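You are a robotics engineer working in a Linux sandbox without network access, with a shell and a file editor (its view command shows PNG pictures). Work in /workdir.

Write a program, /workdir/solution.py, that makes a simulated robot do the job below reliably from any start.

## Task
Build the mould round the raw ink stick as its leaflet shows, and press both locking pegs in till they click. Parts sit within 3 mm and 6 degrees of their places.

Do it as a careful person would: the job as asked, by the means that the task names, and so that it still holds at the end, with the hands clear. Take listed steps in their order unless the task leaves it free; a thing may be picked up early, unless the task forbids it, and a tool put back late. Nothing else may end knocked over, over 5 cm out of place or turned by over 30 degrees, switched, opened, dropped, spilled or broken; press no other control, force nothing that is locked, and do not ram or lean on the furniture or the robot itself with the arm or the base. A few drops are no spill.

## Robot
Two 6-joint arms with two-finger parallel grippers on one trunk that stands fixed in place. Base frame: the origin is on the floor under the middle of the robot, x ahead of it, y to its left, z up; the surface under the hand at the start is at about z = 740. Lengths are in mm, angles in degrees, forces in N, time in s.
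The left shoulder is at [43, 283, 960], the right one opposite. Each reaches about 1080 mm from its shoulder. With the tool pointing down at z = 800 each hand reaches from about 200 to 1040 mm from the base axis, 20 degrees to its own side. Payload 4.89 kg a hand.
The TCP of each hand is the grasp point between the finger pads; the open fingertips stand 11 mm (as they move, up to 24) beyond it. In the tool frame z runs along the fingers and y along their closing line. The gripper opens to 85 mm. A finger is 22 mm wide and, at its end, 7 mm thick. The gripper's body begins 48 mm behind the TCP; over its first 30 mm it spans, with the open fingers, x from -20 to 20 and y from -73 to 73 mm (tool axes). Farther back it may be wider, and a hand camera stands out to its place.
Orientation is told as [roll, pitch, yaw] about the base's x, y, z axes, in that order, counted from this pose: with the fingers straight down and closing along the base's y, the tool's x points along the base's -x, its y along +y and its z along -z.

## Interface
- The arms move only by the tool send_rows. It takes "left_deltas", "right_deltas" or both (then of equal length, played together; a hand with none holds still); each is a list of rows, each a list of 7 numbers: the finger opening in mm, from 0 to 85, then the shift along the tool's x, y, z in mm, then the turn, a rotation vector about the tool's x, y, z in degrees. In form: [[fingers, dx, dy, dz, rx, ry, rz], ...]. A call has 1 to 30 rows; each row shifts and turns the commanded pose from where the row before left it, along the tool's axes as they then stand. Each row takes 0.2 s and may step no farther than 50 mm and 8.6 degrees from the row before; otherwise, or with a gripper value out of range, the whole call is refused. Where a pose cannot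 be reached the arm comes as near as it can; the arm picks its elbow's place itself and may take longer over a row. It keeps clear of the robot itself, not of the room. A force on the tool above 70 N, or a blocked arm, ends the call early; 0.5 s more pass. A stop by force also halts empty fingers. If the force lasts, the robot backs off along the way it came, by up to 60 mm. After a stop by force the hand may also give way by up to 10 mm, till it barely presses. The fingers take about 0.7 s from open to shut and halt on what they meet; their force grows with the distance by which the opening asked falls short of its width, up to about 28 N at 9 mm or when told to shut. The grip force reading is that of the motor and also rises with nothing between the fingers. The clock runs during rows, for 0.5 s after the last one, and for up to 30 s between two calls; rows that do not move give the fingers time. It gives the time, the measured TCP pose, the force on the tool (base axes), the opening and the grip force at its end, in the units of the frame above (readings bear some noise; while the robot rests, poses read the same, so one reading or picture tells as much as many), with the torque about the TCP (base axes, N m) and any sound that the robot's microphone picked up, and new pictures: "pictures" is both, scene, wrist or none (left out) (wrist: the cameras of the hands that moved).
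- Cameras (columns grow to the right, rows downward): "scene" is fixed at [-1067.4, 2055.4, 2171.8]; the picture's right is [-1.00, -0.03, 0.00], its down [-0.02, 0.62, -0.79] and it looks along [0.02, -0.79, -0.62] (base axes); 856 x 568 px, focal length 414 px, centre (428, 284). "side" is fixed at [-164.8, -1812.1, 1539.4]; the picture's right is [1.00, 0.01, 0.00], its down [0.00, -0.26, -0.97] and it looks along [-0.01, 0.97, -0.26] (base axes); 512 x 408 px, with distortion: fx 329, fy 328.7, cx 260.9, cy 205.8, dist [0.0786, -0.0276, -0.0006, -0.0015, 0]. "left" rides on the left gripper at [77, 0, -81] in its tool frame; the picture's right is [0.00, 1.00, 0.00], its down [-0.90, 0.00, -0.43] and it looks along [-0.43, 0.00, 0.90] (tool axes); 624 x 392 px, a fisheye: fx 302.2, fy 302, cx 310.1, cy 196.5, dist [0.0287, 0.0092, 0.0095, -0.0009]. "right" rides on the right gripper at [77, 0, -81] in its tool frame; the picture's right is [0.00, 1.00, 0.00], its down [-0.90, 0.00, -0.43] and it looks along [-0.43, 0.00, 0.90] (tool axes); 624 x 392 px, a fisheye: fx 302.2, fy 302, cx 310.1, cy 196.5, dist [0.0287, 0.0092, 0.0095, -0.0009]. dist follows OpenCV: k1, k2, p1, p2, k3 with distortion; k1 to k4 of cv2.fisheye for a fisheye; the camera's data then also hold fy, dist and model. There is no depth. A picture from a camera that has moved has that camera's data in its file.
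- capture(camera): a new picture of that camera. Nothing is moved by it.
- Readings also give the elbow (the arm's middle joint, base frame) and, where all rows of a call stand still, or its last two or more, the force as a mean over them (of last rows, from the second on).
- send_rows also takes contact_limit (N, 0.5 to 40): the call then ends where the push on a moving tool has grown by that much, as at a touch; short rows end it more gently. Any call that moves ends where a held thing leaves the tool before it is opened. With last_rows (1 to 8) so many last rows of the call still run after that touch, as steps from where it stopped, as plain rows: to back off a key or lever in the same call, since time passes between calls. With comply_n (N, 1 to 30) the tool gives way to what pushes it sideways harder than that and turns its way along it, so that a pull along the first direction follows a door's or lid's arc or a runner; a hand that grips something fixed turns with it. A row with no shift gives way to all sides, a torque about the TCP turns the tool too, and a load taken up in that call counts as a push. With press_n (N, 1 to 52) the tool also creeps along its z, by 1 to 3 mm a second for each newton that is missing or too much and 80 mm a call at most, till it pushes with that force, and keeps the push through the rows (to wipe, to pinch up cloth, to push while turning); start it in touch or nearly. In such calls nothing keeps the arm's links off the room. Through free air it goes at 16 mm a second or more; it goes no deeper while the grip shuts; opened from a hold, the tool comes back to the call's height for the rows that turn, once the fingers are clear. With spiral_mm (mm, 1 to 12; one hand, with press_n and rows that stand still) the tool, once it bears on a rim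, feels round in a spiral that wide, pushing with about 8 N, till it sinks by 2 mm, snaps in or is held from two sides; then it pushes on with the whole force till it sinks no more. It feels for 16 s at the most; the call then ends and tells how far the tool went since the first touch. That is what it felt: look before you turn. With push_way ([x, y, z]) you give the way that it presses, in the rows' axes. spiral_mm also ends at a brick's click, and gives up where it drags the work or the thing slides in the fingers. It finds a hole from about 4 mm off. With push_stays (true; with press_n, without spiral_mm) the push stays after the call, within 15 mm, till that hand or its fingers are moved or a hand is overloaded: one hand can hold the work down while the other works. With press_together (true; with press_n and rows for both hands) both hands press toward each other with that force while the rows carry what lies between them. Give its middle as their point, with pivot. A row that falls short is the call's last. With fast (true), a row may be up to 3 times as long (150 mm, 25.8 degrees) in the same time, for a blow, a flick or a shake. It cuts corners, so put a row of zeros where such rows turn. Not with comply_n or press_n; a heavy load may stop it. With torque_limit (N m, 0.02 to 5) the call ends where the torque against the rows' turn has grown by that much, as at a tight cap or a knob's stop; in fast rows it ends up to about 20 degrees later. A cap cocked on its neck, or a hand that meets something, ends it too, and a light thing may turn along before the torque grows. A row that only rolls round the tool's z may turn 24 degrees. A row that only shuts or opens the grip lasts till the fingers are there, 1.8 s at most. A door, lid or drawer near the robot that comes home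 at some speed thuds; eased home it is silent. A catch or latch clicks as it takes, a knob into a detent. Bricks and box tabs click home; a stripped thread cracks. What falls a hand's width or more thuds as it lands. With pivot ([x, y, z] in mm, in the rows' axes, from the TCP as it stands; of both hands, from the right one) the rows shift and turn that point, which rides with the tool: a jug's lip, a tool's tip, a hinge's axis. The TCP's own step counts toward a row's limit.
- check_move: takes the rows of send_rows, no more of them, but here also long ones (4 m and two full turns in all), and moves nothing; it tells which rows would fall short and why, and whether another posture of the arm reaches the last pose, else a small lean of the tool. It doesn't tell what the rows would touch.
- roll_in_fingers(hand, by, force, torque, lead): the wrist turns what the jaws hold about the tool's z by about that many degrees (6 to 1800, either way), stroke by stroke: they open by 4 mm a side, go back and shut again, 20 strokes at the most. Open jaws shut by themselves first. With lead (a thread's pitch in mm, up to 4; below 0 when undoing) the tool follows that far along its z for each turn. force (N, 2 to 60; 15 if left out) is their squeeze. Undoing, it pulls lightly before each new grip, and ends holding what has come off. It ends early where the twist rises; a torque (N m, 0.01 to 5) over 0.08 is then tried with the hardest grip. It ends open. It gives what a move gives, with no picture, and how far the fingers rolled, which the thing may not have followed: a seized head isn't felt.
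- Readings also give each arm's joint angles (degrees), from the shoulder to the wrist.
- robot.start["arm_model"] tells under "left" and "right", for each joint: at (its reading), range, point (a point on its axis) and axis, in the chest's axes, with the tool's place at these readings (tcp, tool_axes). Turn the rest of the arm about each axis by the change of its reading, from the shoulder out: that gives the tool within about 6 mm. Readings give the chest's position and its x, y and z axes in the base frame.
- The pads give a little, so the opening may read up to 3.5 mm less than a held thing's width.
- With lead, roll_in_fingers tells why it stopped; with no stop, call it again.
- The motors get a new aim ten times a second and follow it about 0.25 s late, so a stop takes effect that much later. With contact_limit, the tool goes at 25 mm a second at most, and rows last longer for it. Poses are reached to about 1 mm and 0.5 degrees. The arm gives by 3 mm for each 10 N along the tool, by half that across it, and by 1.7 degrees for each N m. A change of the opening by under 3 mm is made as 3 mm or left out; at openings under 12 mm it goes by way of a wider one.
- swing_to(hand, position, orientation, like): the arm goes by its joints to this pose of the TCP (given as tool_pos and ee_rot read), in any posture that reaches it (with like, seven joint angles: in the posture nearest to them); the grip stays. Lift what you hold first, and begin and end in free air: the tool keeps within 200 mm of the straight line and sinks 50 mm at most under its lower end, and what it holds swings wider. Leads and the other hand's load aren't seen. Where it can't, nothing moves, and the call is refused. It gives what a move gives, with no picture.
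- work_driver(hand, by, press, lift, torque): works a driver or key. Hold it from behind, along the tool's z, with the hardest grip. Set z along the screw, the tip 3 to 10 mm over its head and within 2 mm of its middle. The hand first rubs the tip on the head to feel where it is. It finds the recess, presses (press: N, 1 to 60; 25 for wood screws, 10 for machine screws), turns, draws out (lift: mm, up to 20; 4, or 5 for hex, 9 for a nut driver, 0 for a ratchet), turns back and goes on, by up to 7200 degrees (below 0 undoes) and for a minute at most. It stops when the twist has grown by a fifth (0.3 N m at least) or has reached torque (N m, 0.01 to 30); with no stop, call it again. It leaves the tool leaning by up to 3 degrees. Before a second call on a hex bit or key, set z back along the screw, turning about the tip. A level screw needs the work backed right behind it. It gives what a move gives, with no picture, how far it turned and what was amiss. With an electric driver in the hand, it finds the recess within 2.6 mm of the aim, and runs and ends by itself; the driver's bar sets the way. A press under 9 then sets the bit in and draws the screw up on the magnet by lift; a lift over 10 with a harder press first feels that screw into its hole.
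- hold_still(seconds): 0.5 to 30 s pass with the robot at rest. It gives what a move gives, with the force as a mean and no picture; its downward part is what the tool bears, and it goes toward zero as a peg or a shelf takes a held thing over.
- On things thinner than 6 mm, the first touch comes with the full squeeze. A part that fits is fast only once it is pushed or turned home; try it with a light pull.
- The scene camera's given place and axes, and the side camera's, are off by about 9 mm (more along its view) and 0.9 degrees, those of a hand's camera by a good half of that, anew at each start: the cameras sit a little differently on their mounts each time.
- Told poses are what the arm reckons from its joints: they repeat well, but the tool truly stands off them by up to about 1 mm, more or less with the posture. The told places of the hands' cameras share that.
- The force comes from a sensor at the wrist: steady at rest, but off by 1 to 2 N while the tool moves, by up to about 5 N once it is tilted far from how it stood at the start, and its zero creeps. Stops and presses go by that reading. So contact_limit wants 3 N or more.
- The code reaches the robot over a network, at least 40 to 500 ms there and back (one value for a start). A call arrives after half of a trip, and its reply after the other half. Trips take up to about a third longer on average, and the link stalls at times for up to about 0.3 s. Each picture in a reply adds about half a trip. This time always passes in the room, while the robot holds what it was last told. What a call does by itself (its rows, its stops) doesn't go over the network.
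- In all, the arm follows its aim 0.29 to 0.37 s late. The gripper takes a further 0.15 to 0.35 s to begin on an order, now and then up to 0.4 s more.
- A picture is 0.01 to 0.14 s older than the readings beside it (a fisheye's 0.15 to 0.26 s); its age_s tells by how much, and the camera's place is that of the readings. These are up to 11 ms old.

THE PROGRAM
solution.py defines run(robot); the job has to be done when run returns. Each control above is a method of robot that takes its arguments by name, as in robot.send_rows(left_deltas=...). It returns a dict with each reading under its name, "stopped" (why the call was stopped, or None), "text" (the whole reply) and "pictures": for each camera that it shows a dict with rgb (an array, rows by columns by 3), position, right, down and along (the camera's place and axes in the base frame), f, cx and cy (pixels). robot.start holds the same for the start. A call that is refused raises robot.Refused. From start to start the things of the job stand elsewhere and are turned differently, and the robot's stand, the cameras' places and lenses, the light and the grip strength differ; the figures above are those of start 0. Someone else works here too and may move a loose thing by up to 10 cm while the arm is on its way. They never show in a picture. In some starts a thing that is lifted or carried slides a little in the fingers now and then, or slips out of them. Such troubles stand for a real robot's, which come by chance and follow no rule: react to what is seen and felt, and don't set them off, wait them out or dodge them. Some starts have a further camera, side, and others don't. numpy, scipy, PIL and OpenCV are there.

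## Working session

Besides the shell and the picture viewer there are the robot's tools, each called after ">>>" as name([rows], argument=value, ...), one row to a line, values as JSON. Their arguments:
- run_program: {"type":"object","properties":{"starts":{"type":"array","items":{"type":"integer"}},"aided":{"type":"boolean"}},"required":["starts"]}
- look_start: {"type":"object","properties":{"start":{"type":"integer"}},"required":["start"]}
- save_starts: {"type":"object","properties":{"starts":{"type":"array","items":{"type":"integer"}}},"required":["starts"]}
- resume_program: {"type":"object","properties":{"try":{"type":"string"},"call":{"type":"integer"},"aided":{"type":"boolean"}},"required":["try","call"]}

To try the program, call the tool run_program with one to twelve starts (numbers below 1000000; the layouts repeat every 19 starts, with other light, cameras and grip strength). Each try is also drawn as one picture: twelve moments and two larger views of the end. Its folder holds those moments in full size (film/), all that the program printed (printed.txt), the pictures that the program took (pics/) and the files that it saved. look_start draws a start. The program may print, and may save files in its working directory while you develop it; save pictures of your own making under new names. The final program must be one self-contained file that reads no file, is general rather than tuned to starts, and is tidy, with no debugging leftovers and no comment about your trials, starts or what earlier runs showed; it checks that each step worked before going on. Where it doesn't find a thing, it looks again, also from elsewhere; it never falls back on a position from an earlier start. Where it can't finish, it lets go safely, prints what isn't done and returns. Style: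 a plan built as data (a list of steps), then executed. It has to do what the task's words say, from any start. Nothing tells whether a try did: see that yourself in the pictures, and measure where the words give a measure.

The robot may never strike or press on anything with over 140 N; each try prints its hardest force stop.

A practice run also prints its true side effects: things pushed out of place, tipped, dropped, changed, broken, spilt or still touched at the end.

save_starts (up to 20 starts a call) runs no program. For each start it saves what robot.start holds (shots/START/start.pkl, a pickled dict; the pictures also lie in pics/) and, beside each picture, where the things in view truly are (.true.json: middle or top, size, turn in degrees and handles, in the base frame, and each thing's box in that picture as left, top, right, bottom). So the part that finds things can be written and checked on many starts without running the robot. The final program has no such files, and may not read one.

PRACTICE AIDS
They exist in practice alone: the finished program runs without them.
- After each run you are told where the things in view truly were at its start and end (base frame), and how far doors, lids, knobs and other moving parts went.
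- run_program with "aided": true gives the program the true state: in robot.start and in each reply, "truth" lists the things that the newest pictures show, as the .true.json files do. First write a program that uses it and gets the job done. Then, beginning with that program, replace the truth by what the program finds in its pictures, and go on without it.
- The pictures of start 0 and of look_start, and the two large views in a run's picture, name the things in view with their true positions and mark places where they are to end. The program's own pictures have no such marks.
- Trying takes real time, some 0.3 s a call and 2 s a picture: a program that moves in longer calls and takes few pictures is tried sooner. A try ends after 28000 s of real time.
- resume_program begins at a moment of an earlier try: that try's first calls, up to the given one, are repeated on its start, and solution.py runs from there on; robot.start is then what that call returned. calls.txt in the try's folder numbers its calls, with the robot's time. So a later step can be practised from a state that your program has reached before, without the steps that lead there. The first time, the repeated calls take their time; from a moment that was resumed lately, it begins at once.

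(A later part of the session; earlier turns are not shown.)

View /workdir/view/v.png

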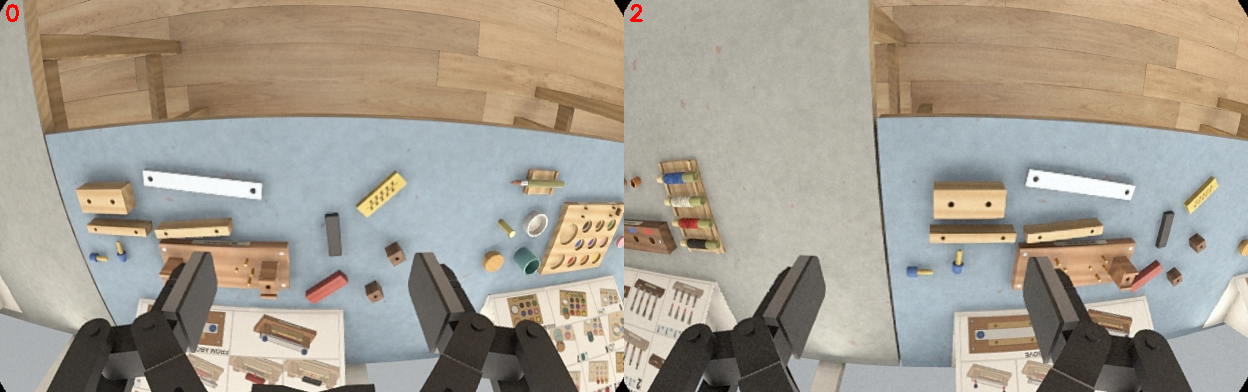

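```bash
cd /workdir && wc -l src/*.py && cat build.sh && cat src/1_geometry.py
```

```text
  335 src/1_geometry.py
  450 src/2_vision.py
  168 src/3_arm.py
  589 src/4_task.py
 1542 total
#!/bin/bash
# build.sh [final | drop_rate [max_drops]]
cd /workdir
cat src/[0-9]_*.py > solution.py
if [ "$1" != final ]; then sed -e "s/@SAB@/${1:-0}/" -e "s/@MAXD@/${2:-8}/" dev/hooks.py >> solution.py; fi
python3 -c "import solution" && rm -rf __pycache__ && wc -l solution.py
"""Builds the ink stick mould in the order of its leaflet and locks it with the two pegs.

Each hand camera is first calibrated on the mould's base. Every part is then found by its colour,
measured by fitting its edges, measured again in the fingers, and lowered into its seat by touch.
Lengths are in mm, angles in degrees. A pose is a 4 x 4 matrix. A hand's frame has its origin at
the TCP, z from the fingers to the wrist, y along the closing line and the camera towards -x.
"""
import itertools
from contextlib import suppress
from dataclasses import dataclass
from functools import lru_cache

import cv2
import numpy as np
from numpy.linalg import inv, norm
from scipy.optimize import least_squares
from scipy.spatial import ConvexHull
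from scipy.spatial.transform import Rotation

TABLE = 740.0


class Setback(Exception):
    """A move or a check failed; the step may be tried again."""


class Impasse(Setback):
    """A setback that trying again is not likely to mend."""


def best(choices):
    """Of (merit, choice) pairs, the choice with the most merit; None if there is none."""
    return max(choices, key=lambda pair: pair[0], default=(0, None))[1]


# ---------------------------------------------------------------- geometry

def frame(position=(0, 0, 0), rpy=(0, 0, 0)):
    pose = np.eye(4)
    pose[:3, :3] = Rotation.from_euler("xyz", rpy, degrees=True).as_matrix()
    pose[:3, 3] = position
    return pose


def angles(pose):
    """Roll, pitch and yaw of a pose."""
    m = pose[:3, :3]
    return np.degrees([np.arctan2(m[2, 1], m[2, 2]), np.arctan2(-m[2, 0], np.hypot(m[2, 1], m[2, 2])),
                       np.arctan2(m[1, 0], m[0, 0])])


def spelled(pose):
    """A pose as six numbers: position, roll, pitch and yaw."""
    return np.r_[pose[:3, 3], angles(pose)]


def posed(numbers):
    return frame(numbers[:3], numbers[3:])


def turn_of(pose):
    return Rotation.from_matrix(pose[:3, :3]).as_rotvec(degrees=True)


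def apply(pose, points):
    return np.asarray(points, float) @ pose[:3, :3].T + pose[:3, 3]


def raised(pose, height):
    return frame((0, 0, height)) @ pose


def apart(a, b):
    return norm(a[:3, 3] - b[:3, 3])


def moved(pose, shift):
    return frame(shift) @ pose


def askew(a, b):
    return norm(turn_of(a @ inv(b)))


def tilt(pose):
    return np.degrees(np.arccos(np.clip(pose[2, 2], -1, 1)))


def box(size, centre=(0, 0, 0)):
    return np.array(list(itertools.product((-0.5, 0.5), repeat=3))) * size + centre


def rounded_box(size, radius):
    arc = [(np.cos(a), np.sin(a), 0) for a in np.radians((0, 30, 60))]
    ways = [np.roll(way, axis) for way in arc for axis in range(3)]
    return np.vstack([box(np.array(size) - 2 * radius * (1 - way)) for way in ways])


def turned_solid(profile):
    """Corners of a body of revolution about x, from its (x, radius) pairs."""
    around = np.radians(np.arange(0, 360, 15))
    return np.array([(x, r * np.cos(a), r * np.sin(a)) for x, r in profile for a in around])


def box_skin(size, centre, pitch):
    """Points that cover the faces of a box."""
    axes = [np.linspace(-0.5, 0.5, max(2, int(np.ceil(s / pitch)) + 1)) for s in size]
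    grid = np.stack(np.meshgrid(*axes), -1).reshape(-1, 3)
    return grid[np.abs(grid).max(1) > 0.499] * size + centre


class Shape:
    """Convex solids and flat circles, with points along their edges to be sought in pictures."""

    def __init__(self, solids, circles=(), pitch=2.5):
        self.corners = np.vstack(solids)
        self.radius = norm(self.corners, axis=1).max()
        self.planes, rows = [], []
        for corners in solids:
            hull = ConvexHull(corners)
            self.planes.append(np.unique(hull.equations.round(5), axis=0))
            normals = hull.equations[:, :3]
            for face, neighbours in enumerate(hull.neighbors):
                for opposite, other in enumerate(neighbours):
                    if other > face and normals[face] @ normals[other] < 0.9999:
                        a, b = corners[np.delete(hull.simplices[face], opposite)]
                        count = max(1, round(norm(b - a) / pitch))
                        rows += [np.r_[a + (b - a) * (i + 0.5) / count, (b - a) / norm(b - a),
                                       normals[face], normals[other]] for i in range(count)]
        for x, y, z, radius in circles:
            up = np.sign(z) or 1.0
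            for a in np.linspace(0, 2 * np.pi, 16, endpoint=False):
                c, s = np.cos(a), np.sin(a)
                rows.append([x + radius * c, y + radius * s, z, -s, c, 0, 0, 0, up, 0, 0, up])
        self.points, self.tangents, self.normals_a, self.normals_b = np.split(np.array(rows), 4, axis=1)
        agree = (self.normals_a * self.normals_b).sum(1)
        self.sharp = (agree < 0.3) | (agree > 0.9999)

    def distance(self, points):
        """How far points lie outside the shape at least (all in the shape's frame)."""
        return np.min([(points @ planes[:, :3].T + planes[:, 3]).max(1) for planes in self.planes], axis=0)

    def hides(self, points, eye):
        """Which points the shape hides from the eye (all in the shape's frame)."""
        way = eye - points
        way /= norm(way, axis=1, keepdims=True)
        hidden = np.zeros(len(points), bool)
        for planes in self.planes:
            slope = way @ planes[:, :3].T + 1e-9
            crossing = -(points @ planes[:, :3].T + planes[:, 3]) / slope
            enter = np.where(slope < 0, crossing, 0).max(1).clip(0)
            leave = np.where(slope > 0, crossing, np.inf).min(1)
            hidden |= leave > enter + 1.5
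        return hidden

    def outline(self, eye):
        """Indices of the edge points that show as edges from the eye (in the shape's frame)."""
        way = eye - self.points
        way /= norm(way, axis=1, keepdims=True)
        a, b = (way * self.normals_a).sum(1), (way * self.normals_b).sum(1)
        front, back = np.maximum(a, b), np.minimum(a, b)
        index = np.nonzero(np.where(self.sharp, front > 0.15, (front > 0) & (back <= 0)))[0]
        return index[~self.hides(self.points[index], eye)]


# ---------------------------------------------------------------- the things

@dataclass(eq=False)
class Kind:
    """A sort of thing. Its frame lies in its middle, with x along it and z up."""
    name: str
    size: tuple
    colour: str
    shape: Shape
    count: int = 1
    bite: float = 9.0    # how far the fingertips reach down its sides
    turns: tuple = (0, 180)    # turns about z that leave it the same
    rolls: tuple = (0, 180)    # turns about x that leave it the same

    @property
    def symmetries(self):
        return [frame(rpy=(roll, 0, turn)) for roll in self.rolls for turn in self.turns]

    def half_height(self, attitude):
        return np.abs(attitude[2, :3]) @ self.size / 2


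def drilled(name, size, colour, holes, radius, **more):
    circles = [(x, 0, side * size[2] / 2, radius) for x in holes for side in (-1, 1)]
    return Kind(name, size, colour, Shape([box(size)], circles), **more)


SIDES = (-1, 1)
POST_AT, POST_TOP, LIP_TOP, PLATE = 83.0, 43.0, 50.0, (223.4, 89.3, 20.0)

# The base's frame lies in the middle of the plate's upper face.
BASE = Kind("base", PLATE, "copper", Shape(
    [box(PLATE, (0, 0, -10))]
    + [box((25.7, 37.3, POST_TOP), (s * POST_AT, 0, POST_TOP / 2)) for s in SIDES]
    + [box((25.7, 4.85, 7), (s * POST_AT, t * 16.25, 46.4)) for s in SIDES for t in SIDES],
    [(s * POST_AT, 0, POST_TOP, 4.2) for s in SIDES]
    + [(s * 102, t * 33.95, 1.0, 3.8) for s in SIDES for t in SIDES], pitch=3.5))
DIE = Kind("carved die", (80, 24, 12), "yellow", Shape([box((79.8, 23.9, 12))]), rolls=(0,))
END = drilled("end block", (24, 24, 28), "brown", (0,), 3.35, count=2, turns=(0, 90, 180, 270))
CHEEK = drilled("side cheek", (130, 16, 28), "pale", (-45, 45), 3.25, count=2, bite=12.0)
INK = Kind("ink stick", (77, 22, 12), "black", Shape([rounded_box((76.8, 21.6, 12), 2.3)]), bite=6.5)
RED = Kind("pressing block", (80, 24, 18), "red", Shape([rounded_box((79.9, 23.8, 18), 1.5)]), bite=11.0)
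YOKE = drilled("yoke", (192, 26, 12), "white", (-POST_AT, POST_AT), 4.5)
HOLDER = drilled("peg holder", (100, 44, 32), "pale", (-26, 26), 4.4)
PEG = Kind("locking peg", (44, 19, 19), "blue", Shape(
    [turned_solid([(-22, 7), (-19, 9.5), (-5, 9.5), (-4, 8.5)]),
     turned_solid([(-4, 3.8), (20, 3.8), (22, 2.3)])], pitch=1.5),
    count=2, turns=(0,), rolls=tuple(range(0, 360, 15)))
# Things that are only kept clear of. The leaflet's frame lies in the middle of its foot.
PINS = Kind("pins", PLATE, "yellow", Shape(
    [box((5, 5, 16.4), (s * u, v, 8.2)) for s in SIDES for u, v in ((52.8, 0), (45, 20.7), (45, -20.7))]))
LEAFLET = Kind("leaflet", (420, 12, 0), "white", Shape(
    [np.array([(s * 216, y, z) for s in SIDES for y, z in ((10, 0), (-190, 275), (-290, 0))])], pitch=50), count=3)
LOOSE_KINDS = (HOLDER, DIE, END, CHEEK, INK, RED, YOKE, PEG)
# The ways in which a thing can rest: upright, upside down, on its sides and on its ends.
ATTITUDES = [frame(rpy=rpy) for rpy in ((0, 0, 0), (180, 0, 0), (90, 0, 0), (-90, 0, 0), (0, 90, 0), (0, -90, 0))]


@dataclass(eq=False)
class Thing:
    kind: Kind
    pose: np.ndarray
    score: float = 1.0

    def distance(self, points):
        return self.kind.shape.distance(apply(inv(self.pose), points))

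    @property
    def top(self):
        return apply(self.pose, self.kind.shape.corners)[:, 2].max()

    def is_at(self, other):
        return self.kind is other.kind and apart(self.pose, other.pose) < 8

    def gap(self, other):
        """The room between two things; below 0 if they run into each other."""
        return min(a.distance(apply(b.pose, np.vstack([b.kind.shape.points, b.kind.shape.points / 2]))).min()
                   for a, b in ((self, other), (other, self)))


def clearance(things, points, enough=40.0):
    """The least distance from the points to the table and the things, up to what is enough."""
    room = min(enough, points[:, 2].min() - TABLE)
    for thing in things:
        near = norm(points - thing.pose[:3, 3], axis=1) < thing.kind.shape.radius + enough
        if near.any():
            room = min(room, thing.distance(points[near]).min())
    return room


# ---------------------------------------------------------------- the gripper

OPEN, SHUT = 85.0, 0.0
STEEPEST = 70.0    # how far the hand may lean


def tip_length(opening):
    """How far the fingertips stand beyond the TCP; they swing on links of 57.5 mm."""
    return np.sqrt(57.5 ** 2 - (opening / 2 - 5.7) ** 2) - 33.4


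def finger_boxes(opening):
    """(size, centre) of boxes round the pads, knuckles and links, in the hand's frame."""
    half, tip = opening / 2, -tip_length(opening)
    spans = [(22, half, half + 7.5, tip, tip + 38), (24, half + 4, half + 15, tip + 17, tip + 45),
             (30, half + 1, half + 31, tip + 40, tip + 58),
             (40, min(half, 8), max(half + 31, 60), tip + 52, 55)]
    return [((width, outer - inner, top - foot), (0, side * (inner + outer) / 2, (foot + top) / 2))
            for width, inner, outer, foot, top in spans for side in SIDES]


@lru_cache(maxsize=64)
def gripper_skin(opening):
    """Points that cover the fingers, the gripper's body and the camera, in the hand's frame."""
    body = [((42, 140, 30), (0, 0, 63)), ((78, 130, 30), (0, 0, 93)), ((84, 84, 100), (0, 0, 158)),
            ((64, 70, 56), (-74, 0, 92))]
    return np.vstack([box_skin(size, centre, 5) for size, centre in finger_boxes(opening)]
                     + [box_skin(size, centre, 12) for size, centre in body])


@dataclass(eq=False)
class Grasp:
    pose: np.ndarray    # of the hand, in the thing's frame
    width: float
    cost: float
    moves: float    # how often a part taken like this has to be laid down before it can go to its seat
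    rests: tuple = ()    # the attitudes in which it can be laid down


def side_grasps(kind):
    """Grasps on any two opposite faces, straight and slanting, with what they cost in firmness."""
    core, middle = ((14, 5, 5), (-12, 0, 0)) if kind is PEG else (kind.size, (0, 0, 0))
    pad = box_skin((20, 0, 36), (0, 0, 19), 2)
    ways = [side * axis for axis in np.eye(3) for side in SIDES]
    for y, z in itertools.permutations(ways, 2):
        width = np.abs(y) @ kind.size
        if y @ z or width > OPEN - 5:
            continue
        face = np.eye(4)
        face[:3, :3], face[:3, 3] = np.column_stack([np.cross(y, z), y, z]), middle * (y == 0)
        length, _, height = np.abs(face[:3, :3].T) @ core
        seats = kind is not PEG and any(askew(turn, face) < 1 for turn in kind.symmetries)
        shifts = [s for s in range(-96, 97, 4) if abs(s) <= length / 2 - 4 * (length > 20) and (abs(s) < 16 or s % 8 == 0)]
        for shift, bite, slant in itertools.product(shifts, {4.5, 6.5, 9, 12, kind.bite}, (0, -25, 25, -45, 45)):
            tips = frame((shift, 0, height / 2 - bite), (0, slant, 0))
            area = 4.0 * (np.abs(apply(tips, pad)[:, ::2]) <= (length / 2, height / 2)).all(1).sum()
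            if area >= min(85, 0.9 * length * height):
                direct = seats and slant == 0 and bite <= kind.bite and abs(shift) <= max(4, min(length / 2 - 12, 56))
                cost = 3 * (kind.bite - bite) + abs(shift) / 4 if direct else max(0, 300 - area) / 12 + abs(shift) / 12
                yield Grasp(face @ tips @ frame((0, 0, tip_length(width))), width, cost + 10 * (width > 70),
                            0 if direct else np.inf)


@lru_cache(maxsize=None)
def grasps(kind):
    """All ways to take a part, and for each attitude how often it has to be laid down on the way to its seat."""
    found = list(side_grasps(kind))
    if kind is PEG:
        head = frame((-12.5, 0, 0), (0, 45, 180)) @ frame((-3.5, 0, tip_length(19) - 3.5))
        found += [Grasp(attitude @ head, 19, 0, 0) for attitude in ATTITUDES[:4]]
    attitudes = range(4 if kind is PEG else 6)
    for grasp in found:
        skin = apply(grasp.pose, gripper_skin(grasp.width))
        grasp.rests = [k for k in attitudes if tilt(ATTITUDES[k] @ grasp.pose) < STEEPEST
                       and (skin @ ATTITUDES[k][2, :3]).min() > 1.5 - kind.half_height(ATTITUDES[k])]
    for _ in range(3):
        to_go = {k: min((grasp.moves for grasp in found if k in grasp.rests), default=np.inf) for k in attitudes}
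        for grasp in found:
            grasp.moves = min([grasp.moves] + [1 + to_go[k] for k in grasp.rests])
    return found, to_go
```

```bash
cd /workdir && cat src/2_vision.py
```

```text
# ---------------------------------------------------------------- vision

# Colours as log(R/G), log(G/B) and log brightness, relative to the table: lit from above, then shaded.
COLOURS = {
    "table": [(0.0, 0.0, 0.0), (0.03, 0.02, -0.35), (0.03, 0.0, -0.75), (0.13, 0.14, -0.05),
              (0.13, 0.14, -0.35)],
    "white": [(0.13, 0.09, 0.35)],
    "black": [(0.16, 0.11, -0.8), (0.16, 0.11, -1.3)],
    "pale": [(0.29, 0.38, 0.12), (0.35, 0.45, -0.55)],
    "copper": [(0.43, 0.40, -0.13), (0.48, 0.44, -0.75)],
    "brown": [(0.40, 0.31, -0.46), (0.42, 0.33, -1.15)],
    "yellow": [(0.28, 0.71, 0.0), (0.30, 0.85, -0.7)],
    "red": [(0.78, 0.19, -0.3), (0.88, 0.14, -1.1)],
    "blue": [(-0.12, -0.26, -0.3), (-0.14, -0.30, -0.8)],
}
COLOUR_SCALE = np.array([1.0, 1.0, 0.35])
GRID, GRID_CORNER = 2.0, (420, -540)


def table_grid(height, half_width=-GRID_CORNER[1]):
    x, y = np.meshgrid(np.arange(GRID_CORNER[0], 1000, GRID), np.arange(-half_width, half_width, GRID), indexing="ij")
    return np.dstack([x, y, np.full(x.shape, height)])


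def sample(image, pixels, mode=cv2.INTER_LINEAR):
    """The image's values at a two-dimensional array of pixel places; 0 outside."""
    return cv2.remap(image, pixels.astype(np.float32), None, mode)


class View:
    """A picture of a hand camera, with the hand's pose and the correction of the camera's mount."""

    def __init__(self, picture, hand, opening, mount):
        self.hand, self.opening = hand, opening
        self.focal = np.array([picture["f"], picture["fy"]], float)
        self.centre = np.array([picture["cx"], picture["cy"]], float)
        self.lens = np.array(picture["dist"], float)
        axes = np.column_stack([picture["right"], picture["down"], picture["along"]])
        self.told = frame(picture["position"], Rotation.from_matrix(axes).as_euler("xyz", degrees=True))
        self.image = cv2.GaussianBlur(picture["rgb"].astype(np.float32), (0, 0), 0.6) + 4
        self.remount(mount)
        self.image *= 150 / self.table_colour()
        logs = np.log(cv2.GaussianBlur(self.image, (0, 0), 0.6) / 150)
        red, green, blue = np.moveaxis(logs, 2, 0)
        tone = np.dstack([red - green, green - blue, logs.mean(2)]) * COLOUR_SCALE
        shades = [(name, i, shade) for name, row in COLOURS.items() for i, shade in enumerate(row)]
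        misfit = np.array([((tone - shade * COLOUR_SCALE) ** 2).sum(2) for _, _, shade in shades], np.float32)
        like = np.exp((misfit.min(0) - misfit) / 0.006)
        self.lit = {name: like[k].astype(np.float16) for k, (name, i, _) in enumerate(shades) if i == 0}
        self.any_shade = {name: like[[n == name for n, _, _ in shades]].max(0).astype(np.float16)
                          for name in COLOURS}

    def remount(self, mount):
        self.camera = self.told @ mount
        self.eye = self.camera[:3, 3]
        height, width = self.image.shape[:2]
        covered = np.ones((height, width), np.uint8)
        covered[3:-3, 3:-3] = 0
        for size, centre in finger_boxes(self.opening):
            pixels = self.project(apply(self.hand, box_skin(size, centre, 10)))
            cv2.fillConvexPoly(covered, cv2.convexHull(pixels.round().astype(np.int32)), 1)
        self.clear = 1 - cv2.dilate(covered, np.ones((5, 5), np.uint8))

    def table_colour(self):
        pixels = self.project(table_grid(TABLE, 380)[15::2, ::2]).reshape(-1, 2)
        pixels = np.unique(pixels[self.shows(pixels)].round().astype(int), axis=0)
        colours = self.image[pixels[:, 1], pixels[:, 0]] if len(pixels) > 300 else self.image[self.clear > 0]
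        blueness = np.log(colours[:, 2] / colours[:, 0])
        bluish = colours[np.abs(blueness - np.percentile(blueness, 88)) < 0.07]
        return np.median(bluish[bluish.sum(1) >= np.median(bluish.sum(1))], axis=0)

    def pixels(self, points):
        """Pixel places of points given in the camera's frame."""
        radius = np.hypot(points[..., 0], points[..., 1]) + 1e-9
        angle = np.arctan2(radius, points[..., 2])
        bent = angle * np.polyval([*self.lens[::-1], 1], np.minimum(angle, 1.5) ** 2)
        return points[..., :2] * (bent / radius)[..., None] * self.focal + self.centre

    def project(self, points):
        return self.pixels(apply(inv(self.camera), points))

    def shows(self, pixels):
        height, width = self.clear.shape
        columns, rows = np.moveaxis(pixels.round().astype(int), -1, 0)
        return self.clear[rows.clip(0, height - 1), columns.clip(0, width - 1)] > 0

    def likeness(self, colour, pixels, lit=False):
        """How like the colour the picture is at these places, from 0 to 1; 0 where it is covered."""
        layer = (self.lit if lit else self.any_shade)[colour].astype(np.float32) * self.clear
        return sample(layer, pixels.reshape(-1, *pixels.shape[-2:])).reshape(pixels.shape[:-1])

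    def unhidden(self, points, others):
        seen = np.ones(len(points), bool)
        for other in others:
            back = inv(other.pose)
            seen &= ~other.kind.shape.hides(apply(back, points), apply(back, self.eye))
        return seen

    def edges(self, shape, pose, others):
        """The shape's edge points in sight, their pixels, the edges' normals there, and their share."""
        index = shape.outline(apply(inv(pose), self.eye))
        total = max(1, len(index))
        points = apply(pose, shape.points[index])
        index = index[self.shows(self.project(points)) & self.unhidden(points, others)]
        points = shape.points[index]
        pixels = self.project(apply(pose, points))
        along = self.project(apply(pose, points + 0.1 * shape.tangents[index])) - pixels
        normals = along[:, ::-1] * (1, -1) / (norm(along, axis=1, keepdims=True) + 1e-9)
        return points, pixels, normals, len(index) / total

    def nearest_edges(self, pixels, normals, reach):
        """Offset along each normal to the strongest edge within reach, and that edge's strength."""
        if not len(pixels):
            return np.zeros(0), np.zeros(0)
        half = int(np.ceil(2 * reach)) + 3
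        steps = np.arange(-half, half + 1) / 2
        lines = pixels[:, None] + steps[:, None] * normals[:, None]
        along = (normals[:, ::-1] * (1, -1))[:, None]
        profile = sum(sample(self.image, lines + side * along, cv2.INTER_CUBIC) for side in (-1, 0, 1)) / 3
        slope = norm(profile[:, 2:] - profile[:, :-2], axis=2)
        before, here, after, steps = slope[:, :-2], slope[:, 1:-1], slope[:, 2:], steps[2:-2]
        merit = here * np.exp(-0.5 * (steps / reach) ** 2) * (here >= np.maximum(before, after))
        rows, best = np.arange(len(pixels)), merit.argmax(1)
        a, b, c = before[rows, best], here[rows, best], after[rows, best]
        offset = steps[best] + np.clip(0.25 * (a - c) / (a - 2 * b + c - 1e-6), -0.25, 0.25)
        return offset, b * (merit.max(1) > 0)

    def scale(self, pose):
        """Pixels for each mm at a pose."""
        return self.focal[0] / norm(pose[:3, 3] - self.eye)


def fit_edges(views, shape, poses_at, start, spread, reaches, others=(), begin=None):
    """Adjusts the unknowns till the shape's edges lie on those of the pictures.

    poses_at(unknowns) gives the shape's pose in each camera's frame; spread tells how far each
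    unknown may be expected to lie from start; reaches are the widths of the searches in mm.
    """
    unknowns, spread = np.array(start if begin is None else begin, float), np.array(spread, float)
    for reach in reaches:
        matches = []
        for view, pose in zip(views, poses_at(unknowns)):
            pose = view.camera @ pose
            width = max(1.5, reach * view.scale(pose))
            points, pixels, normals, _ = view.edges(shape, pose, others)
            offset, strength = view.nearest_edges(pixels, normals, width)
            matches.append((points, pixels + offset[:, None] * normals, normals,
                            np.clip(strength / 30, 0, 1) * (strength > 6), np.full(len(points), width / 3)))
        trust, tolerance = (np.concatenate([match[k] for match in matches]) for k in (3, 4))

        def misses(values):
            return np.concatenate([((view.pixels(apply(pose, points)) - found) * normals).sum(1)
                                   for view, pose, (points, found, normals, _, _)
                                   in zip(views, poses_at(values), matches)])

        miss = misses(unknowns)
        slopes = np.column_stack([(misses(unknowns + 0.01 * step) - miss) / 0.01
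                                  for step in np.eye(len(unknowns))])
        change = np.zeros(len(unknowns))
        for slack in (3, 2, 1, 1):
            weight = trust / (1 + ((miss + slopes @ change) / (slack * tolerance)) ** 2)
            change = -np.linalg.solve(slopes.T * weight @ slopes + np.diag(spread ** -2),
                                      slopes.T * weight @ miss + (unknowns - start) / spread ** 2)
        unknowns += change
    return unknowns


def fit_pose(views, kind, guess, spread, reaches, others=(), axes=np.eye(3)):
    """The pose near the guess that fits best; spread is along and about the given axes."""
    pivot = np.eye(4)
    pivot[:3, :3], pivot[:3, 3] = axes, guess[:3, 3]
    rest, backs = inv(pivot) @ guess, [inv(view.camera) for view in views]

    def pose_at(values):
        return pivot @ frame(values[:3], values[3:]) @ rest

    return pose_at(fit_edges(views, kind.shape, lambda values: [back @ pose_at(values) for back in backs],
                             np.zeros(6), spread, reaches, others))


def face_marks(kind, attitude):
    """Points on and just outside a thing's upper face, and the colours of the former.

    They are given from its middle, for the thing resting in this attitude, with its height.
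    """
    size = np.abs(attitude[:3, :3]) @ kind.size
    if kind is PEG and size[2] < 30:
        inside = [(x, y) for x in (-17, -12, -7) for y in (-5, 0, 5)] + [(x, 0) for x in range(0, 20, 3)]
        outside = [(x, y) for x in (-17, -9) for y in (-15, 15)] + [(-27, 0), (2, 8), (2, -8)]
        colours, top = ["blue"] * 9 + ["yellow"] * 7, 2.0
    elif kind is LEAFLET:
        inside = [(x, y) for x in np.linspace(-206, 206, 40) for y in (0, -4)]
        outside = [(x, 9) for x in np.linspace(-206, 206, 20)] + [(x, -y) for x in (-218, 218) for y in range(5)]
        colours, top = ["white"] * len(inside), 0.0
    else:
        skin = box_skin((size[0] + 9, size[1] + 9, 0), (0, 0, 0), 7)[:, :2]
        outside = np.unique(skin[(np.abs(skin) > size[:2] / 2 + 4).any(1)], axis=0)
        inside = list(itertools.product(*(np.linspace(2.5 - s / 2, s / 2 - 2.5, int(np.clip(s / 8, 4, 12)))
                                          for s in size[:2])))
        colours, top = [kind.colour] * len(inside), 0.0 if kind is BASE else size[2] / 2
    inside, outside = (np.c_[points, np.full(len(points), top)] for points in (inside, outside))
    return inside, outside, np.array(colours), size[2] if kind is BASE else size[2] / 2


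def agreement(view, kind, pose, others=()):
    """How well the picture bears out a pose: the shares of edges found, of colour, and in sight."""
    _, pixels, normals, in_sight = view.edges(kind.shape, pose, others)
    if len(pixels) < 12:
        return 0.0, 0.0, 0.0
    offset, strength = view.nearest_edges(pixels, normals, max(2.0, 1.2 * view.scale(pose)))
    found = np.mean((np.abs(offset) < max(0.9, 0.6 * view.scale(pose))) & (strength > 8))
    points, colours = surface_marks(kind, apply(inv(pose), view.eye))
    points = apply(pose, points)
    pixels = view.project(points)
    seen = view.shows(pixels) & view.unhidden(points, others)
    like = np.zeros(len(points))
    for colour in set(colours):
        like[colours == colour] = view.likeness(colour, pixels[colours == colour])
    return found, like[seen].mean() if seen.any() else 0.0, in_sight


def surface_marks(kind, eye):
    """Points on the faces that are turned to the eye (in the thing's frame), and their colours."""
    if kind is PEG:
        across = np.r_[0, eye[1:]] / (norm(eye[1:]) + 1e-9)
        along = np.r_[np.linspace(-18, -6, 7), np.linspace(4, 19, 7)]
        points = np.outer(along, (1, 0, 0)) + np.outer(np.where(along < 0, 9.5, 3.8), across)
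        return points, np.where(along < 0, "blue", "yellow")
    size = np.array(kind.size, float)
    centre = np.array([0, 0, -size[2] / 2 * (kind is BASE)])
    facing = np.abs(eye - centre) / norm(eye - centre) * size.prod() / size
    faces = []
    for axis in np.nonzero(facing > 0.5 * facing.max())[0]:
        normal = np.eye(3)[axis] * np.sign((eye - centre)[axis])
        faces.append(box_skin((size - 5) * (normal == 0), centre + normal * size / 2, 6))
    points = np.vstack(faces)
    return points, np.full(len(points), kind.colour)


def spot(view, kind, floor=TABLE, others=(), attitude=np.eye(4)):
    """The patches of a thing's colour and outline in the picture, as roughly placed things."""
    inside, outside, colours, height = face_marks(kind, attitude)
    grid = table_grid(floor + height + inside[0, 2], 1000 if kind is LEAFLET else 540)
    pixels = view.project(grid)
    margin = int(max(kind.size) / 2 / GRID) + 12
    layers = {colour: np.pad(view.likeness(colour, pixels, lit=kind is not PEG), margin)
              for colour in set(colours)}
    body = cv2.blur(sum(layers.values()), (5, 5))[margin:-margin, margin:-margin]
    cells = np.argwhere(body > 0.4)
    cells = cells[view.unhidden(grid[cells[:, 0], cells[:, 1]], others)]
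    if len(cells) > 4000:
        cells = cells[(cells % 2 == 0).all(1)]
    if not len(cells):
        return []

    def cover(colour, marks, yaw):
        offsets = (apply(frame(rpy=(0, 0, yaw)), marks)[:, :2] / GRID).round().astype(int)
        spots = cells[:, None] + margin + offsets
        return layers[colour][spots[..., 0], spots[..., 1]].mean(1)

    yaws = {PEG: range(0, 360, 9), LEAFLET: range(80, 101)}.get(kind, range(0, 180, 4 if kind.size[0] > 90 else 9))
    scores = np.array([np.mean([cover(colour, inside[colours == colour], yaw) for colour in layers], axis=0)
                       - cover(kind.colour, outside, yaw) for yaw in yaws])
    places = grid[cells[:, 0], cells[:, 1]] - (0, 0, inside[0, 2])
    best, things = scores.max(0), []
    while best.max() > 0.35 and len(things) < kind.count + 3:
        k = best.argmax()
        things.append(Thing(kind, frame(places[k], (0, 0, yaws[scores[:, k].argmax()])) @ attitude, best[k]))
        best[things[-1].distance(places) < 3] = 0
    return things


ON_TABLE = (5, 5, 0.3, 0.1, 0.1, 6)


def measure(view, kind, guess, others=(), spread=ON_TABLE, reaches=(4, 3, 2, 1, 0.5, 0.5)):
    """The thing near the guess, scored by how well the picture bears it out."""
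    pose = fit_pose([view], kind, guess, spread, reaches, others)
    found, colour, in_sight = agreement(view, kind, pose, others)
    return Thing(kind, pose, found * min(1.0, colour / 0.6) * min(1.0, in_sight / 0.6))


def detect(view, kind, floor=TABLE, others=(), attitude=np.eye(4)):
    return [measure(view, kind, rough.pose, others) for rough in spot(view, kind, floor, others, attitude)]


def distinct(things):
    """The best scored things that do not run into each other."""
    kept = []
    for thing in sorted(things, key=lambda thing: -thing.score):
        if all(thing.gap(other) > -3 for other in kept):
            kept.append(thing)
    return kept


def slide_onto_edges(view, kind, guess, shifts, others=()):
    """Of the poses guess @ shift, the one whose edges lie on the most contrast."""
    points, _, normals, _ = view.edges(kind.shape, guess, others)
    if not len(points):
        return guess
    soft = cv2.GaussianBlur(view.image, (0, 0), 1.2)
    poses = inv(view.camera) @ guess @ np.array(shifts)
    pixels = view.pixels(points @ poses[:, :3, :3].transpose(0, 2, 1) + poses[:, None, :3, 3])
    contrast = norm(sample(soft, pixels + 1.5 * normals) - sample(soft, pixels - 1.5 * normals), axis=2)
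    return guess @ shifts[(np.minimum(contrast, 40) * view.shows(pixels)).sum(1).argmax()]


def sight_base(view):
    """The base as a camera sees it whose mount is not known yet."""
    shifts = [frame((u, v, z), (0, 0, yaw)) for u, v, z, yaw
              in itertools.product(range(-40, 41, 4), range(-12, 13, 3), (-12, 0, 12), range(-6, 7, 2))]
    found = [Thing(BASE, np.eye(4), 0)]
    for base in spot(view, BASE)[:2]:
        for _ in range(2):
            base = measure(view, BASE, slide_onto_edges(view, BASE, base.pose, shifts), spread=(10, 10, 15, 1, 1, 4))
            found.append(base)
    return max(found, key=lambda thing: thing.score)


def calibrate(views, sightings):
    """The camera's mount and the base's pose that fit all views of the base at once."""
    first = sightings[0]
    sightings = [min((pose, pose @ frame(rpy=(0, 0, 180))), key=lambda pose: askew(pose, first))
                 for pose in sightings]
    corners = [apply(inv(view.camera) @ pose, BASE.shape.corners) for view, pose in zip(views, sightings)]
    backs = [inv(view.told) for view in views]
    start = np.r_[np.zeros(6), first[:2, 3], TABLE + PLATE[2], 0, 0, angles(first)[2]]
    spread = np.array((8, 8, 12, 1, 1, 1, 15, 15, 0.5, 0.1, 0.1, 4))

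    def poses_at(values):
        return [inv(posed(values[:6])) @ back @ posed(values[6:]) for back in backs]

    def misses(values):
        return np.concatenate([(values - start) / spread] + [
            (apply(pose, BASE.shape.corners) - seen).ravel() / 3 for pose, seen in zip(poses_at(values), corners)])

    rough = least_squares(misses, start, loss="cauchy").x
    values = fit_edges(views, BASE.shape, poses_at, start, spread, (3, 2, 1, 0.5, 0.5), begin=rough)
    return posed(values[:6]), posed(values[6:])


def colour_volume(views, colour, cells, others):
    """For each cell of a grid in space, how well the views agree that it has this colour."""
    likes, seen = [], []
    for view in views:
        layer = view.any_shade[colour].astype(np.float32)
        for other in others:
            if other.kind.colour == colour:
                outline = view.project(apply(other.pose, other.kind.shape.points)).round().astype(np.int32)
                cv2.fillConvexPoly(layer, cv2.convexHull(outline), 0.4)
        pixels = view.project(cells)
        seen.append(view.shows(pixels))
        likes.append(sample(layer, pixels.reshape(-1, *pixels.shape[-2:])).reshape(cells.shape[:-1]) * seen[-1])
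    likes, seen = np.array(likes), np.array(seen)
    likely = np.sort(likes, axis=0)[-2] > 0.3
    points, likes, seen = cells[likely], likes[:, likely], seen[:, likely]
    seen &= [view.unhidden(points, others) for view in views]
    free = np.all([other.distance(points) > 0 for other in others], axis=0)
    volume = np.zeros(cells.shape[:-1], np.float32)
    volume[likely] = free * ((likes * seen).sum(0) / np.maximum(seen.sum(0), 2)) ** 2
    return volume


def fill_volume(views, kind, centre, others, pitch=3.0, reach=150, count=600):
    """Poses of a thing that fill the cells of its colour around centre, the best first."""
    corner = np.r_[centre[:2] - reach, TABLE - pitch]
    cells = corner + pitch * np.moveaxis(np.indices(np.r_[2 * reach, 2 * reach, 110] // int(pitch)), 0, -1)
    if kind is PEG:
        marks = [("blue", box_skin((10, 10, 10), (-12, 0, 0), 5), 0.6),
                 ("yellow", np.outer(range(0, 20, 3), (1, 0, 0)), 0.4),
                 ("blue", box_skin((26, 28, 28), (-13, 0, 0), 9), -0.5)]
    else:
        marks = [(kind.colour, box_skin(np.subtract(kind.size, 5), 0, 9), 1.0),
                 (kind.colour, box_skin(np.add(kind.size, 8), 0, 12), -0.7)]
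    volumes = {colour: np.pad(colour_volume(views, colour, cells[1:-1, 1:-1, 1:-1], others), 1)
               for colour in {mark[0] for mark in marks}}
    weights = cv2.blur(volumes[kind.colour], (4, 4)).ravel().astype(float) ** 4
    if weights.max() < 0.005:
        return []

    def merit(places, turns):
        total = 0
        for colour, points, weight in marks:
            spots = points @ turns.as_matrix().transpose(0, 2, 1) + places[:, None]
            index = ((spots - corner) / pitch).round().astype(int).clip(0, np.subtract(cells.shape[:3], 1))
            total += weight * volumes[colour][index[..., 0], index[..., 1], index[..., 2]].mean(1)
        return total

    dice = np.random.default_rng(0)
    places = cells.reshape(-1, 3)[dice.choice(len(weights), count, p=weights / weights.sum())]
    turns = Rotation.from_euler("xyz", dice.normal(size=(count, 3)) * (300, 20, 300), degrees=True)
    merits = merit(places, turns)
    for stride in np.geomspace(1, 0.1, 80):
        shift = turns.apply(dice.normal(size=(count, 3)) * np.add(kind.size, 30) / 9 * stride)
        twist = dice.normal(size=(count, 3)) * np.array([1, 25 / kind.size[0], 25 / kind.size[0]]) * 0.7 * stride
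        trial = merit(places + shift, turns * Rotation.from_rotvec(twist))
        better = (trial > merits)[:, None]
        places, turns = places + shift * better, turns * Rotation.from_rotvec(twist * better)
        merits = np.maximum(merits, trial)
    return [frame(places[k], turns[k].as_euler("xyz", degrees=True)) for k in np.argsort(-merits) if merits[k] > 0.15]


def levelled(pose):
    """The pose turned the least so that one of its axes stands upright."""
    up = pose[:3, np.abs(pose[2, :3]).argmax()]
    turn = Rotation.align_vectors([(0, 0, np.sign(up[2]))], [up])[0]
    return frame(pose[:3, 3], turn.as_euler("xyz", degrees=True)) @ moved(pose, -pose[:3, 3])


def measure_freely(views, kind, guess, others, reaches=(4, 2, 1)):
    """The thing near the guess, in any attitude, scored by how well all the views bear it out."""
    pose = fit_pose(views, kind, guess, (6, 6, 6, 12, 12, 12), reaches, others)
    found, colour, in_sight = np.array([agreement(view, kind, pose, others) for view in views]).T
    score = (found * np.minimum(1, colour / 0.6)) @ in_sight / max(in_sight.sum(), 0.4 * len(views))
    depth = -clearance(others, apply(pose, kind.shape.points))
    return Thing(kind, pose, score - 0.1 * max(0, depth - 1.5))


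def is_turned_over(views, die, others):
    """Whether the die's carving is on the face that its pose takes for the plain one."""
    evidence = 0.0
    for view in views:
        way = apply(inv(die.pose), view.eye)
        facing = way[2] / norm(way)
        points = apply(die.pose, box_skin((36, 14, 0), (0, 0, 6 * np.sign(facing)), 1))
        pixels = view.project(points)
        seen = view.shows(pixels) & view.unhidden(points, others)
        if abs(facing) > 0.25 and seen.mean() > 0.3:
            brightness = sample(view.image, pixels[None, seen])[0].sum(1)
            evidence += facing * min(brightness.std() / brightness.mean() - 0.055, 0.055)
    return evidence < 0


def locate(views, kind, centre, others):
    """The thing of this kind that lies near centre, however it has fallen; its score tells how surely."""
    others = [other for other in others if norm(other.pose[:2, 3] - centre[:2]) < 200 + other.kind.shape.radius]
    roughs = []
    for pose in fill_volume(views, kind, centre, others):
        if len(roughs) < 4 and all(apart(pose, other) > 5 or abs(pose[:3, 0] @ other[:3, 0]) < 0.98 for other in roughs):
            roughs.append(pose)
    turns = [frame(rpy=(roll, pitch, 0)) for roll in ((0,) if kind is PEG else (0, 45, 90, 135))
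             for pitch in ((0, 90) if kind is END else (0,))]
    guesses = [guess for pose in roughs for turn in turns for guess in (pose @ turn, levelled(pose @ turn))]
    found = sorted((measure_freely(views, kind, guess, others) for guess in guesses), key=lambda thing: -thing.score)
    found = [measure_freely(views, kind, thing.pose, others, (2, 1, 0.5, 0.5)) for thing in found[:4]]
    thing = max(found, key=lambda thing: thing.score, default=Thing(kind, np.eye(4), 0))
    if kind is DIE and is_turned_over(views, thing, others):
        thing.pose = thing.pose @ ATTITUDES[1]
    return thing
```

```bash
cd /workdir && cat src/3_arm.py
```

```text
# ---------------------------------------------------------------- the arms

TO_TOOL = np.array([-1.0, 1.0, -1.0])
READING_NOISE = np.diag([0.4] * 3 + [0.14] * 3) ** 2    # how far the hand rests from the commanded pose


def between(start, goal, step, turn):
    """Evenly spaced waypoints after start, up to goal."""
    count = np.ceil(max(norm(goal[:3] - start[:3]) / step, norm(goal[3:] - start[3:]) / turn, 1))
    return list(np.linspace(start, goal, int(count) + 1)[1:])


class Chain:
    """The joints of an arm, to tell which poses it reaches and how easily."""

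    def __init__(self, model, chest, home):
        moving = norm(model["axis"], axis=1) > 0.5
        self.points = np.array(model["point"])[moving] + chest
        self.axes = np.array(model["axis"])[moving]
        self.room = (np.array(model["range"]) - np.array(model["at"])[:, None])[moving]
        self.home = home

    def forward(self, turns):
        """The hand's pose, and the joints' points and axes, after these turns from the home posture."""
        pose, points, axes = np.eye(4), [], []
        for point, axis, turn in zip(self.points, self.axes, turns):
            points.append(apply(pose, point))
            axes.append(pose[:3, :3] @ axis)
            joint = np.eye(4)
            joint[:3, :3] = cv2.Rodrigues(axis * turn)[0]
            joint[:3, 3] = point - joint[:3, :3] @ point
            pose = pose @ joint
        return pose @ posed(self.home), np.array(points), np.array(axes)

    def reach(self, pose):
        """Degrees left to the nearest joint limit at a pose (below 0 if out of reach), and the wrist's joints."""
        turns, waypoint = np.zeros(len(self.axes)), self.waypoint(pose)
        for goal in between(self.home, waypoint, 150, 35) + [waypoint] * 5:
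            goal = posed(goal)
            pose, points, axes = self.forward(turns)
            miss = np.r_[goal[:3, 3] - pose[:3, 3], 200 * np.radians(turn_of(goal @ inv(pose)))]
            slopes = np.hstack([np.cross(axes, pose[:3, 3] - points), 200 * axes])
            turns += np.linalg.solve(slopes @ slopes.T + 100 * np.eye(len(turns)), slopes @ miss)
        turns = np.degrees(turns)
        wrist_bend = np.degrees(np.arccos(min(1, abs(axes[-1] @ axes[-3]))))
        play = min((turns - self.room[:, 0]).min(), (self.room[:, 1] - turns).min(), wrist_bend - 15)
        return play if norm(miss) < 1 else -1, np.vstack([points[-3:-1], points[-1] + 100 * pose[:3, 2]])

    def waypoint(self, pose):
        """The waypoint of a pose, its yaw wound the way that the wrist can turn."""
        numbers = spelled(pose)
        bearing = np.degrees(np.arctan2(*(pose[:3, 3] - self.points[0])[1::-1]))
        numbers[5] = (numbers[5] - bearing + 180) % 360 + bearing - 180
        return numbers


class Arm:
    """An arm with its camera. Rows add up on the commanded pose; aim is the estimate of that pose."""

    def __init__(self, robot, side):
        self.robot, self.side, self.reply, self.heard = robot, side, robot.start, ""
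        self.sign = 1 if side == "left" else -1
        self.aim, self.doubt, self.asked = self.reading(), READING_NOISE.copy(), OPEN
        self.chain = Chain(robot.start["arm_model"][side], robot.start["chest position"], self.reading())
        self.mount = np.eye(4)    # correction of the camera's told place
        self.base = None    # the base's pose as this arm reckons it
        self.held = None    # the thing in the fingers, with its pose in the hand's frame
        self.span = 0.0    # the opening with which it was taken

    def reading(self):
        return np.r_[self.reply[f"{self.side}_tool_pos"], self.reply[f"{self.side}_ee_rot"]].astype(float)

    @property
    def pose(self):
        return posed(self.reading())

    @property
    def opening(self):
        return self.reply[f"{self.side}_opening"]

    @property
    def load(self):
        """The held thing in the base frame."""
        return Thing(self.held.kind, self.pose @ self.held.pose)

    @property
    def has_lost_hold(self):
        return self.held is not None and self.opening < self.span - 4

    def waypoint(self, pose):
        """The waypoint of a pose, with the yaw nearest to the present one."""
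        numbers = spelled(pose)
        numbers[5] += 360 * round((self.aim[5] - numbers[5]) / 360)
        return numbers

    def send(self, waypoints, **options):
        """Sends one row for each waypoint; returns why the arm stopped early, or None."""
        self.heard = ""
        for first in range(0, len(waypoints), 30):
            path = [self.aim] + waypoints[first:first + 30]
            steps = [inv(posed(a)) @ posed(b) for a, b in zip(path, path[1:])]
            rows = [[self.asked, *(step[:3, 3] * TO_TOOL), *(turn_of(step) * TO_TOOL)] for step in steps]
            self.reply = self.robot.send_rows(**{f"{self.side}_deltas": np.round(rows, 4).tolist()},
                                              pictures="none", **options)
            self.heard += self.reply["text"]
            self.aim = path[-1]
            if self.reply["stopped"]:
                self.aim = self.waypoint(self.pose)
                self.doubt = READING_NOISE + np.diag([0, 0, 25, 0, 0, 0])
            if self.has_lost_hold:
                raise Setback(f"the {self.held.kind.name} slipped from the fingers")
            if self.reply["stopped"]:
                return self.reply["stopped"]
            lever = np.eye(6)
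            lever[:3, 3:] = np.cross(np.radians(path[-1][:3] - path[0][:3]), np.eye(3))
            self.doubt = lever @ self.doubt @ lever.T + READING_NOISE * np.diag([0.1] * 3 + [0.005] * 3)
        return None

    def follow(self, waypoints, step=35.0):
        """Moves through waypoints in free air, comes to rest, and corrects the aim by the reading."""
        path = [self.aim]
        for waypoint in waypoints:
            path += between(path[-1], waypoint, step, 8) + [waypoint]
        stop = self.send(path[1:] + path[-1:] * 3)
        if stop:
            raise Setback(f"the {self.side} arm stopped: {stop}")
        aim = posed(self.aim)
        miss = np.r_[self.pose[:3, 3] - aim[:3, 3], turn_of(self.pose @ inv(aim))]
        if miss @ inv(self.doubt + READING_NOISE) @ miss > 150:
            self.aim, self.doubt = self.waypoint(self.pose), 25 * READING_NOISE
            raise Setback(f"the {self.side} arm fell short")
        gain = self.doubt @ inv(self.doubt + READING_NOISE)
        self.doubt = self.doubt - gain @ self.doubt
        shift, turn = np.split(gain @ miss, 2)
        self.aim = self.waypoint(frame(aim[:3, 3] + shift, turn) @ frame(rpy=self.aim[3:]))

    def move(self, *poses, step=35.0):
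        self.follow([self.waypoint(pose) for pose in poses], step)

    def lift(self, height, step=8.0):
        self.move(raised(posed(self.aim), height), step=step)

    def approach(self, pose):
        """Comes down onto a pose, and again if the joints' dead band has left the hand aside."""
        order = pose
        for _ in range(3):
            self.move(raised(order, 12), order, step=8)
            miss = spelled(inv(pose) @ self.pose)
            if norm(miss[:2]) < 0.5 and abs(miss[5]) < 0.25:
                break
            order = order @ inv(posed(0.7 * miss))

    def feel(self, shifts, limit, step=1.0):
        """Moves slowly through places given from the present one; tells whether it met something."""
        path = [self.aim]
        for shift in shifts:
            path += between(path[-1], self.aim + np.r_[shift, 0, 0, 0], step, 8)
        return self.send(path[1:], contact_limit=limit) is not None

    def grip(self, opening):
        self.asked = float(opening)
        self.send([self.aim] * 4)

    def look(self):
        picture = self.robot.capture(camera=self.side)["pictures"][self.side]
        return View(picture, self.pose, self.opening, self.mount)
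```

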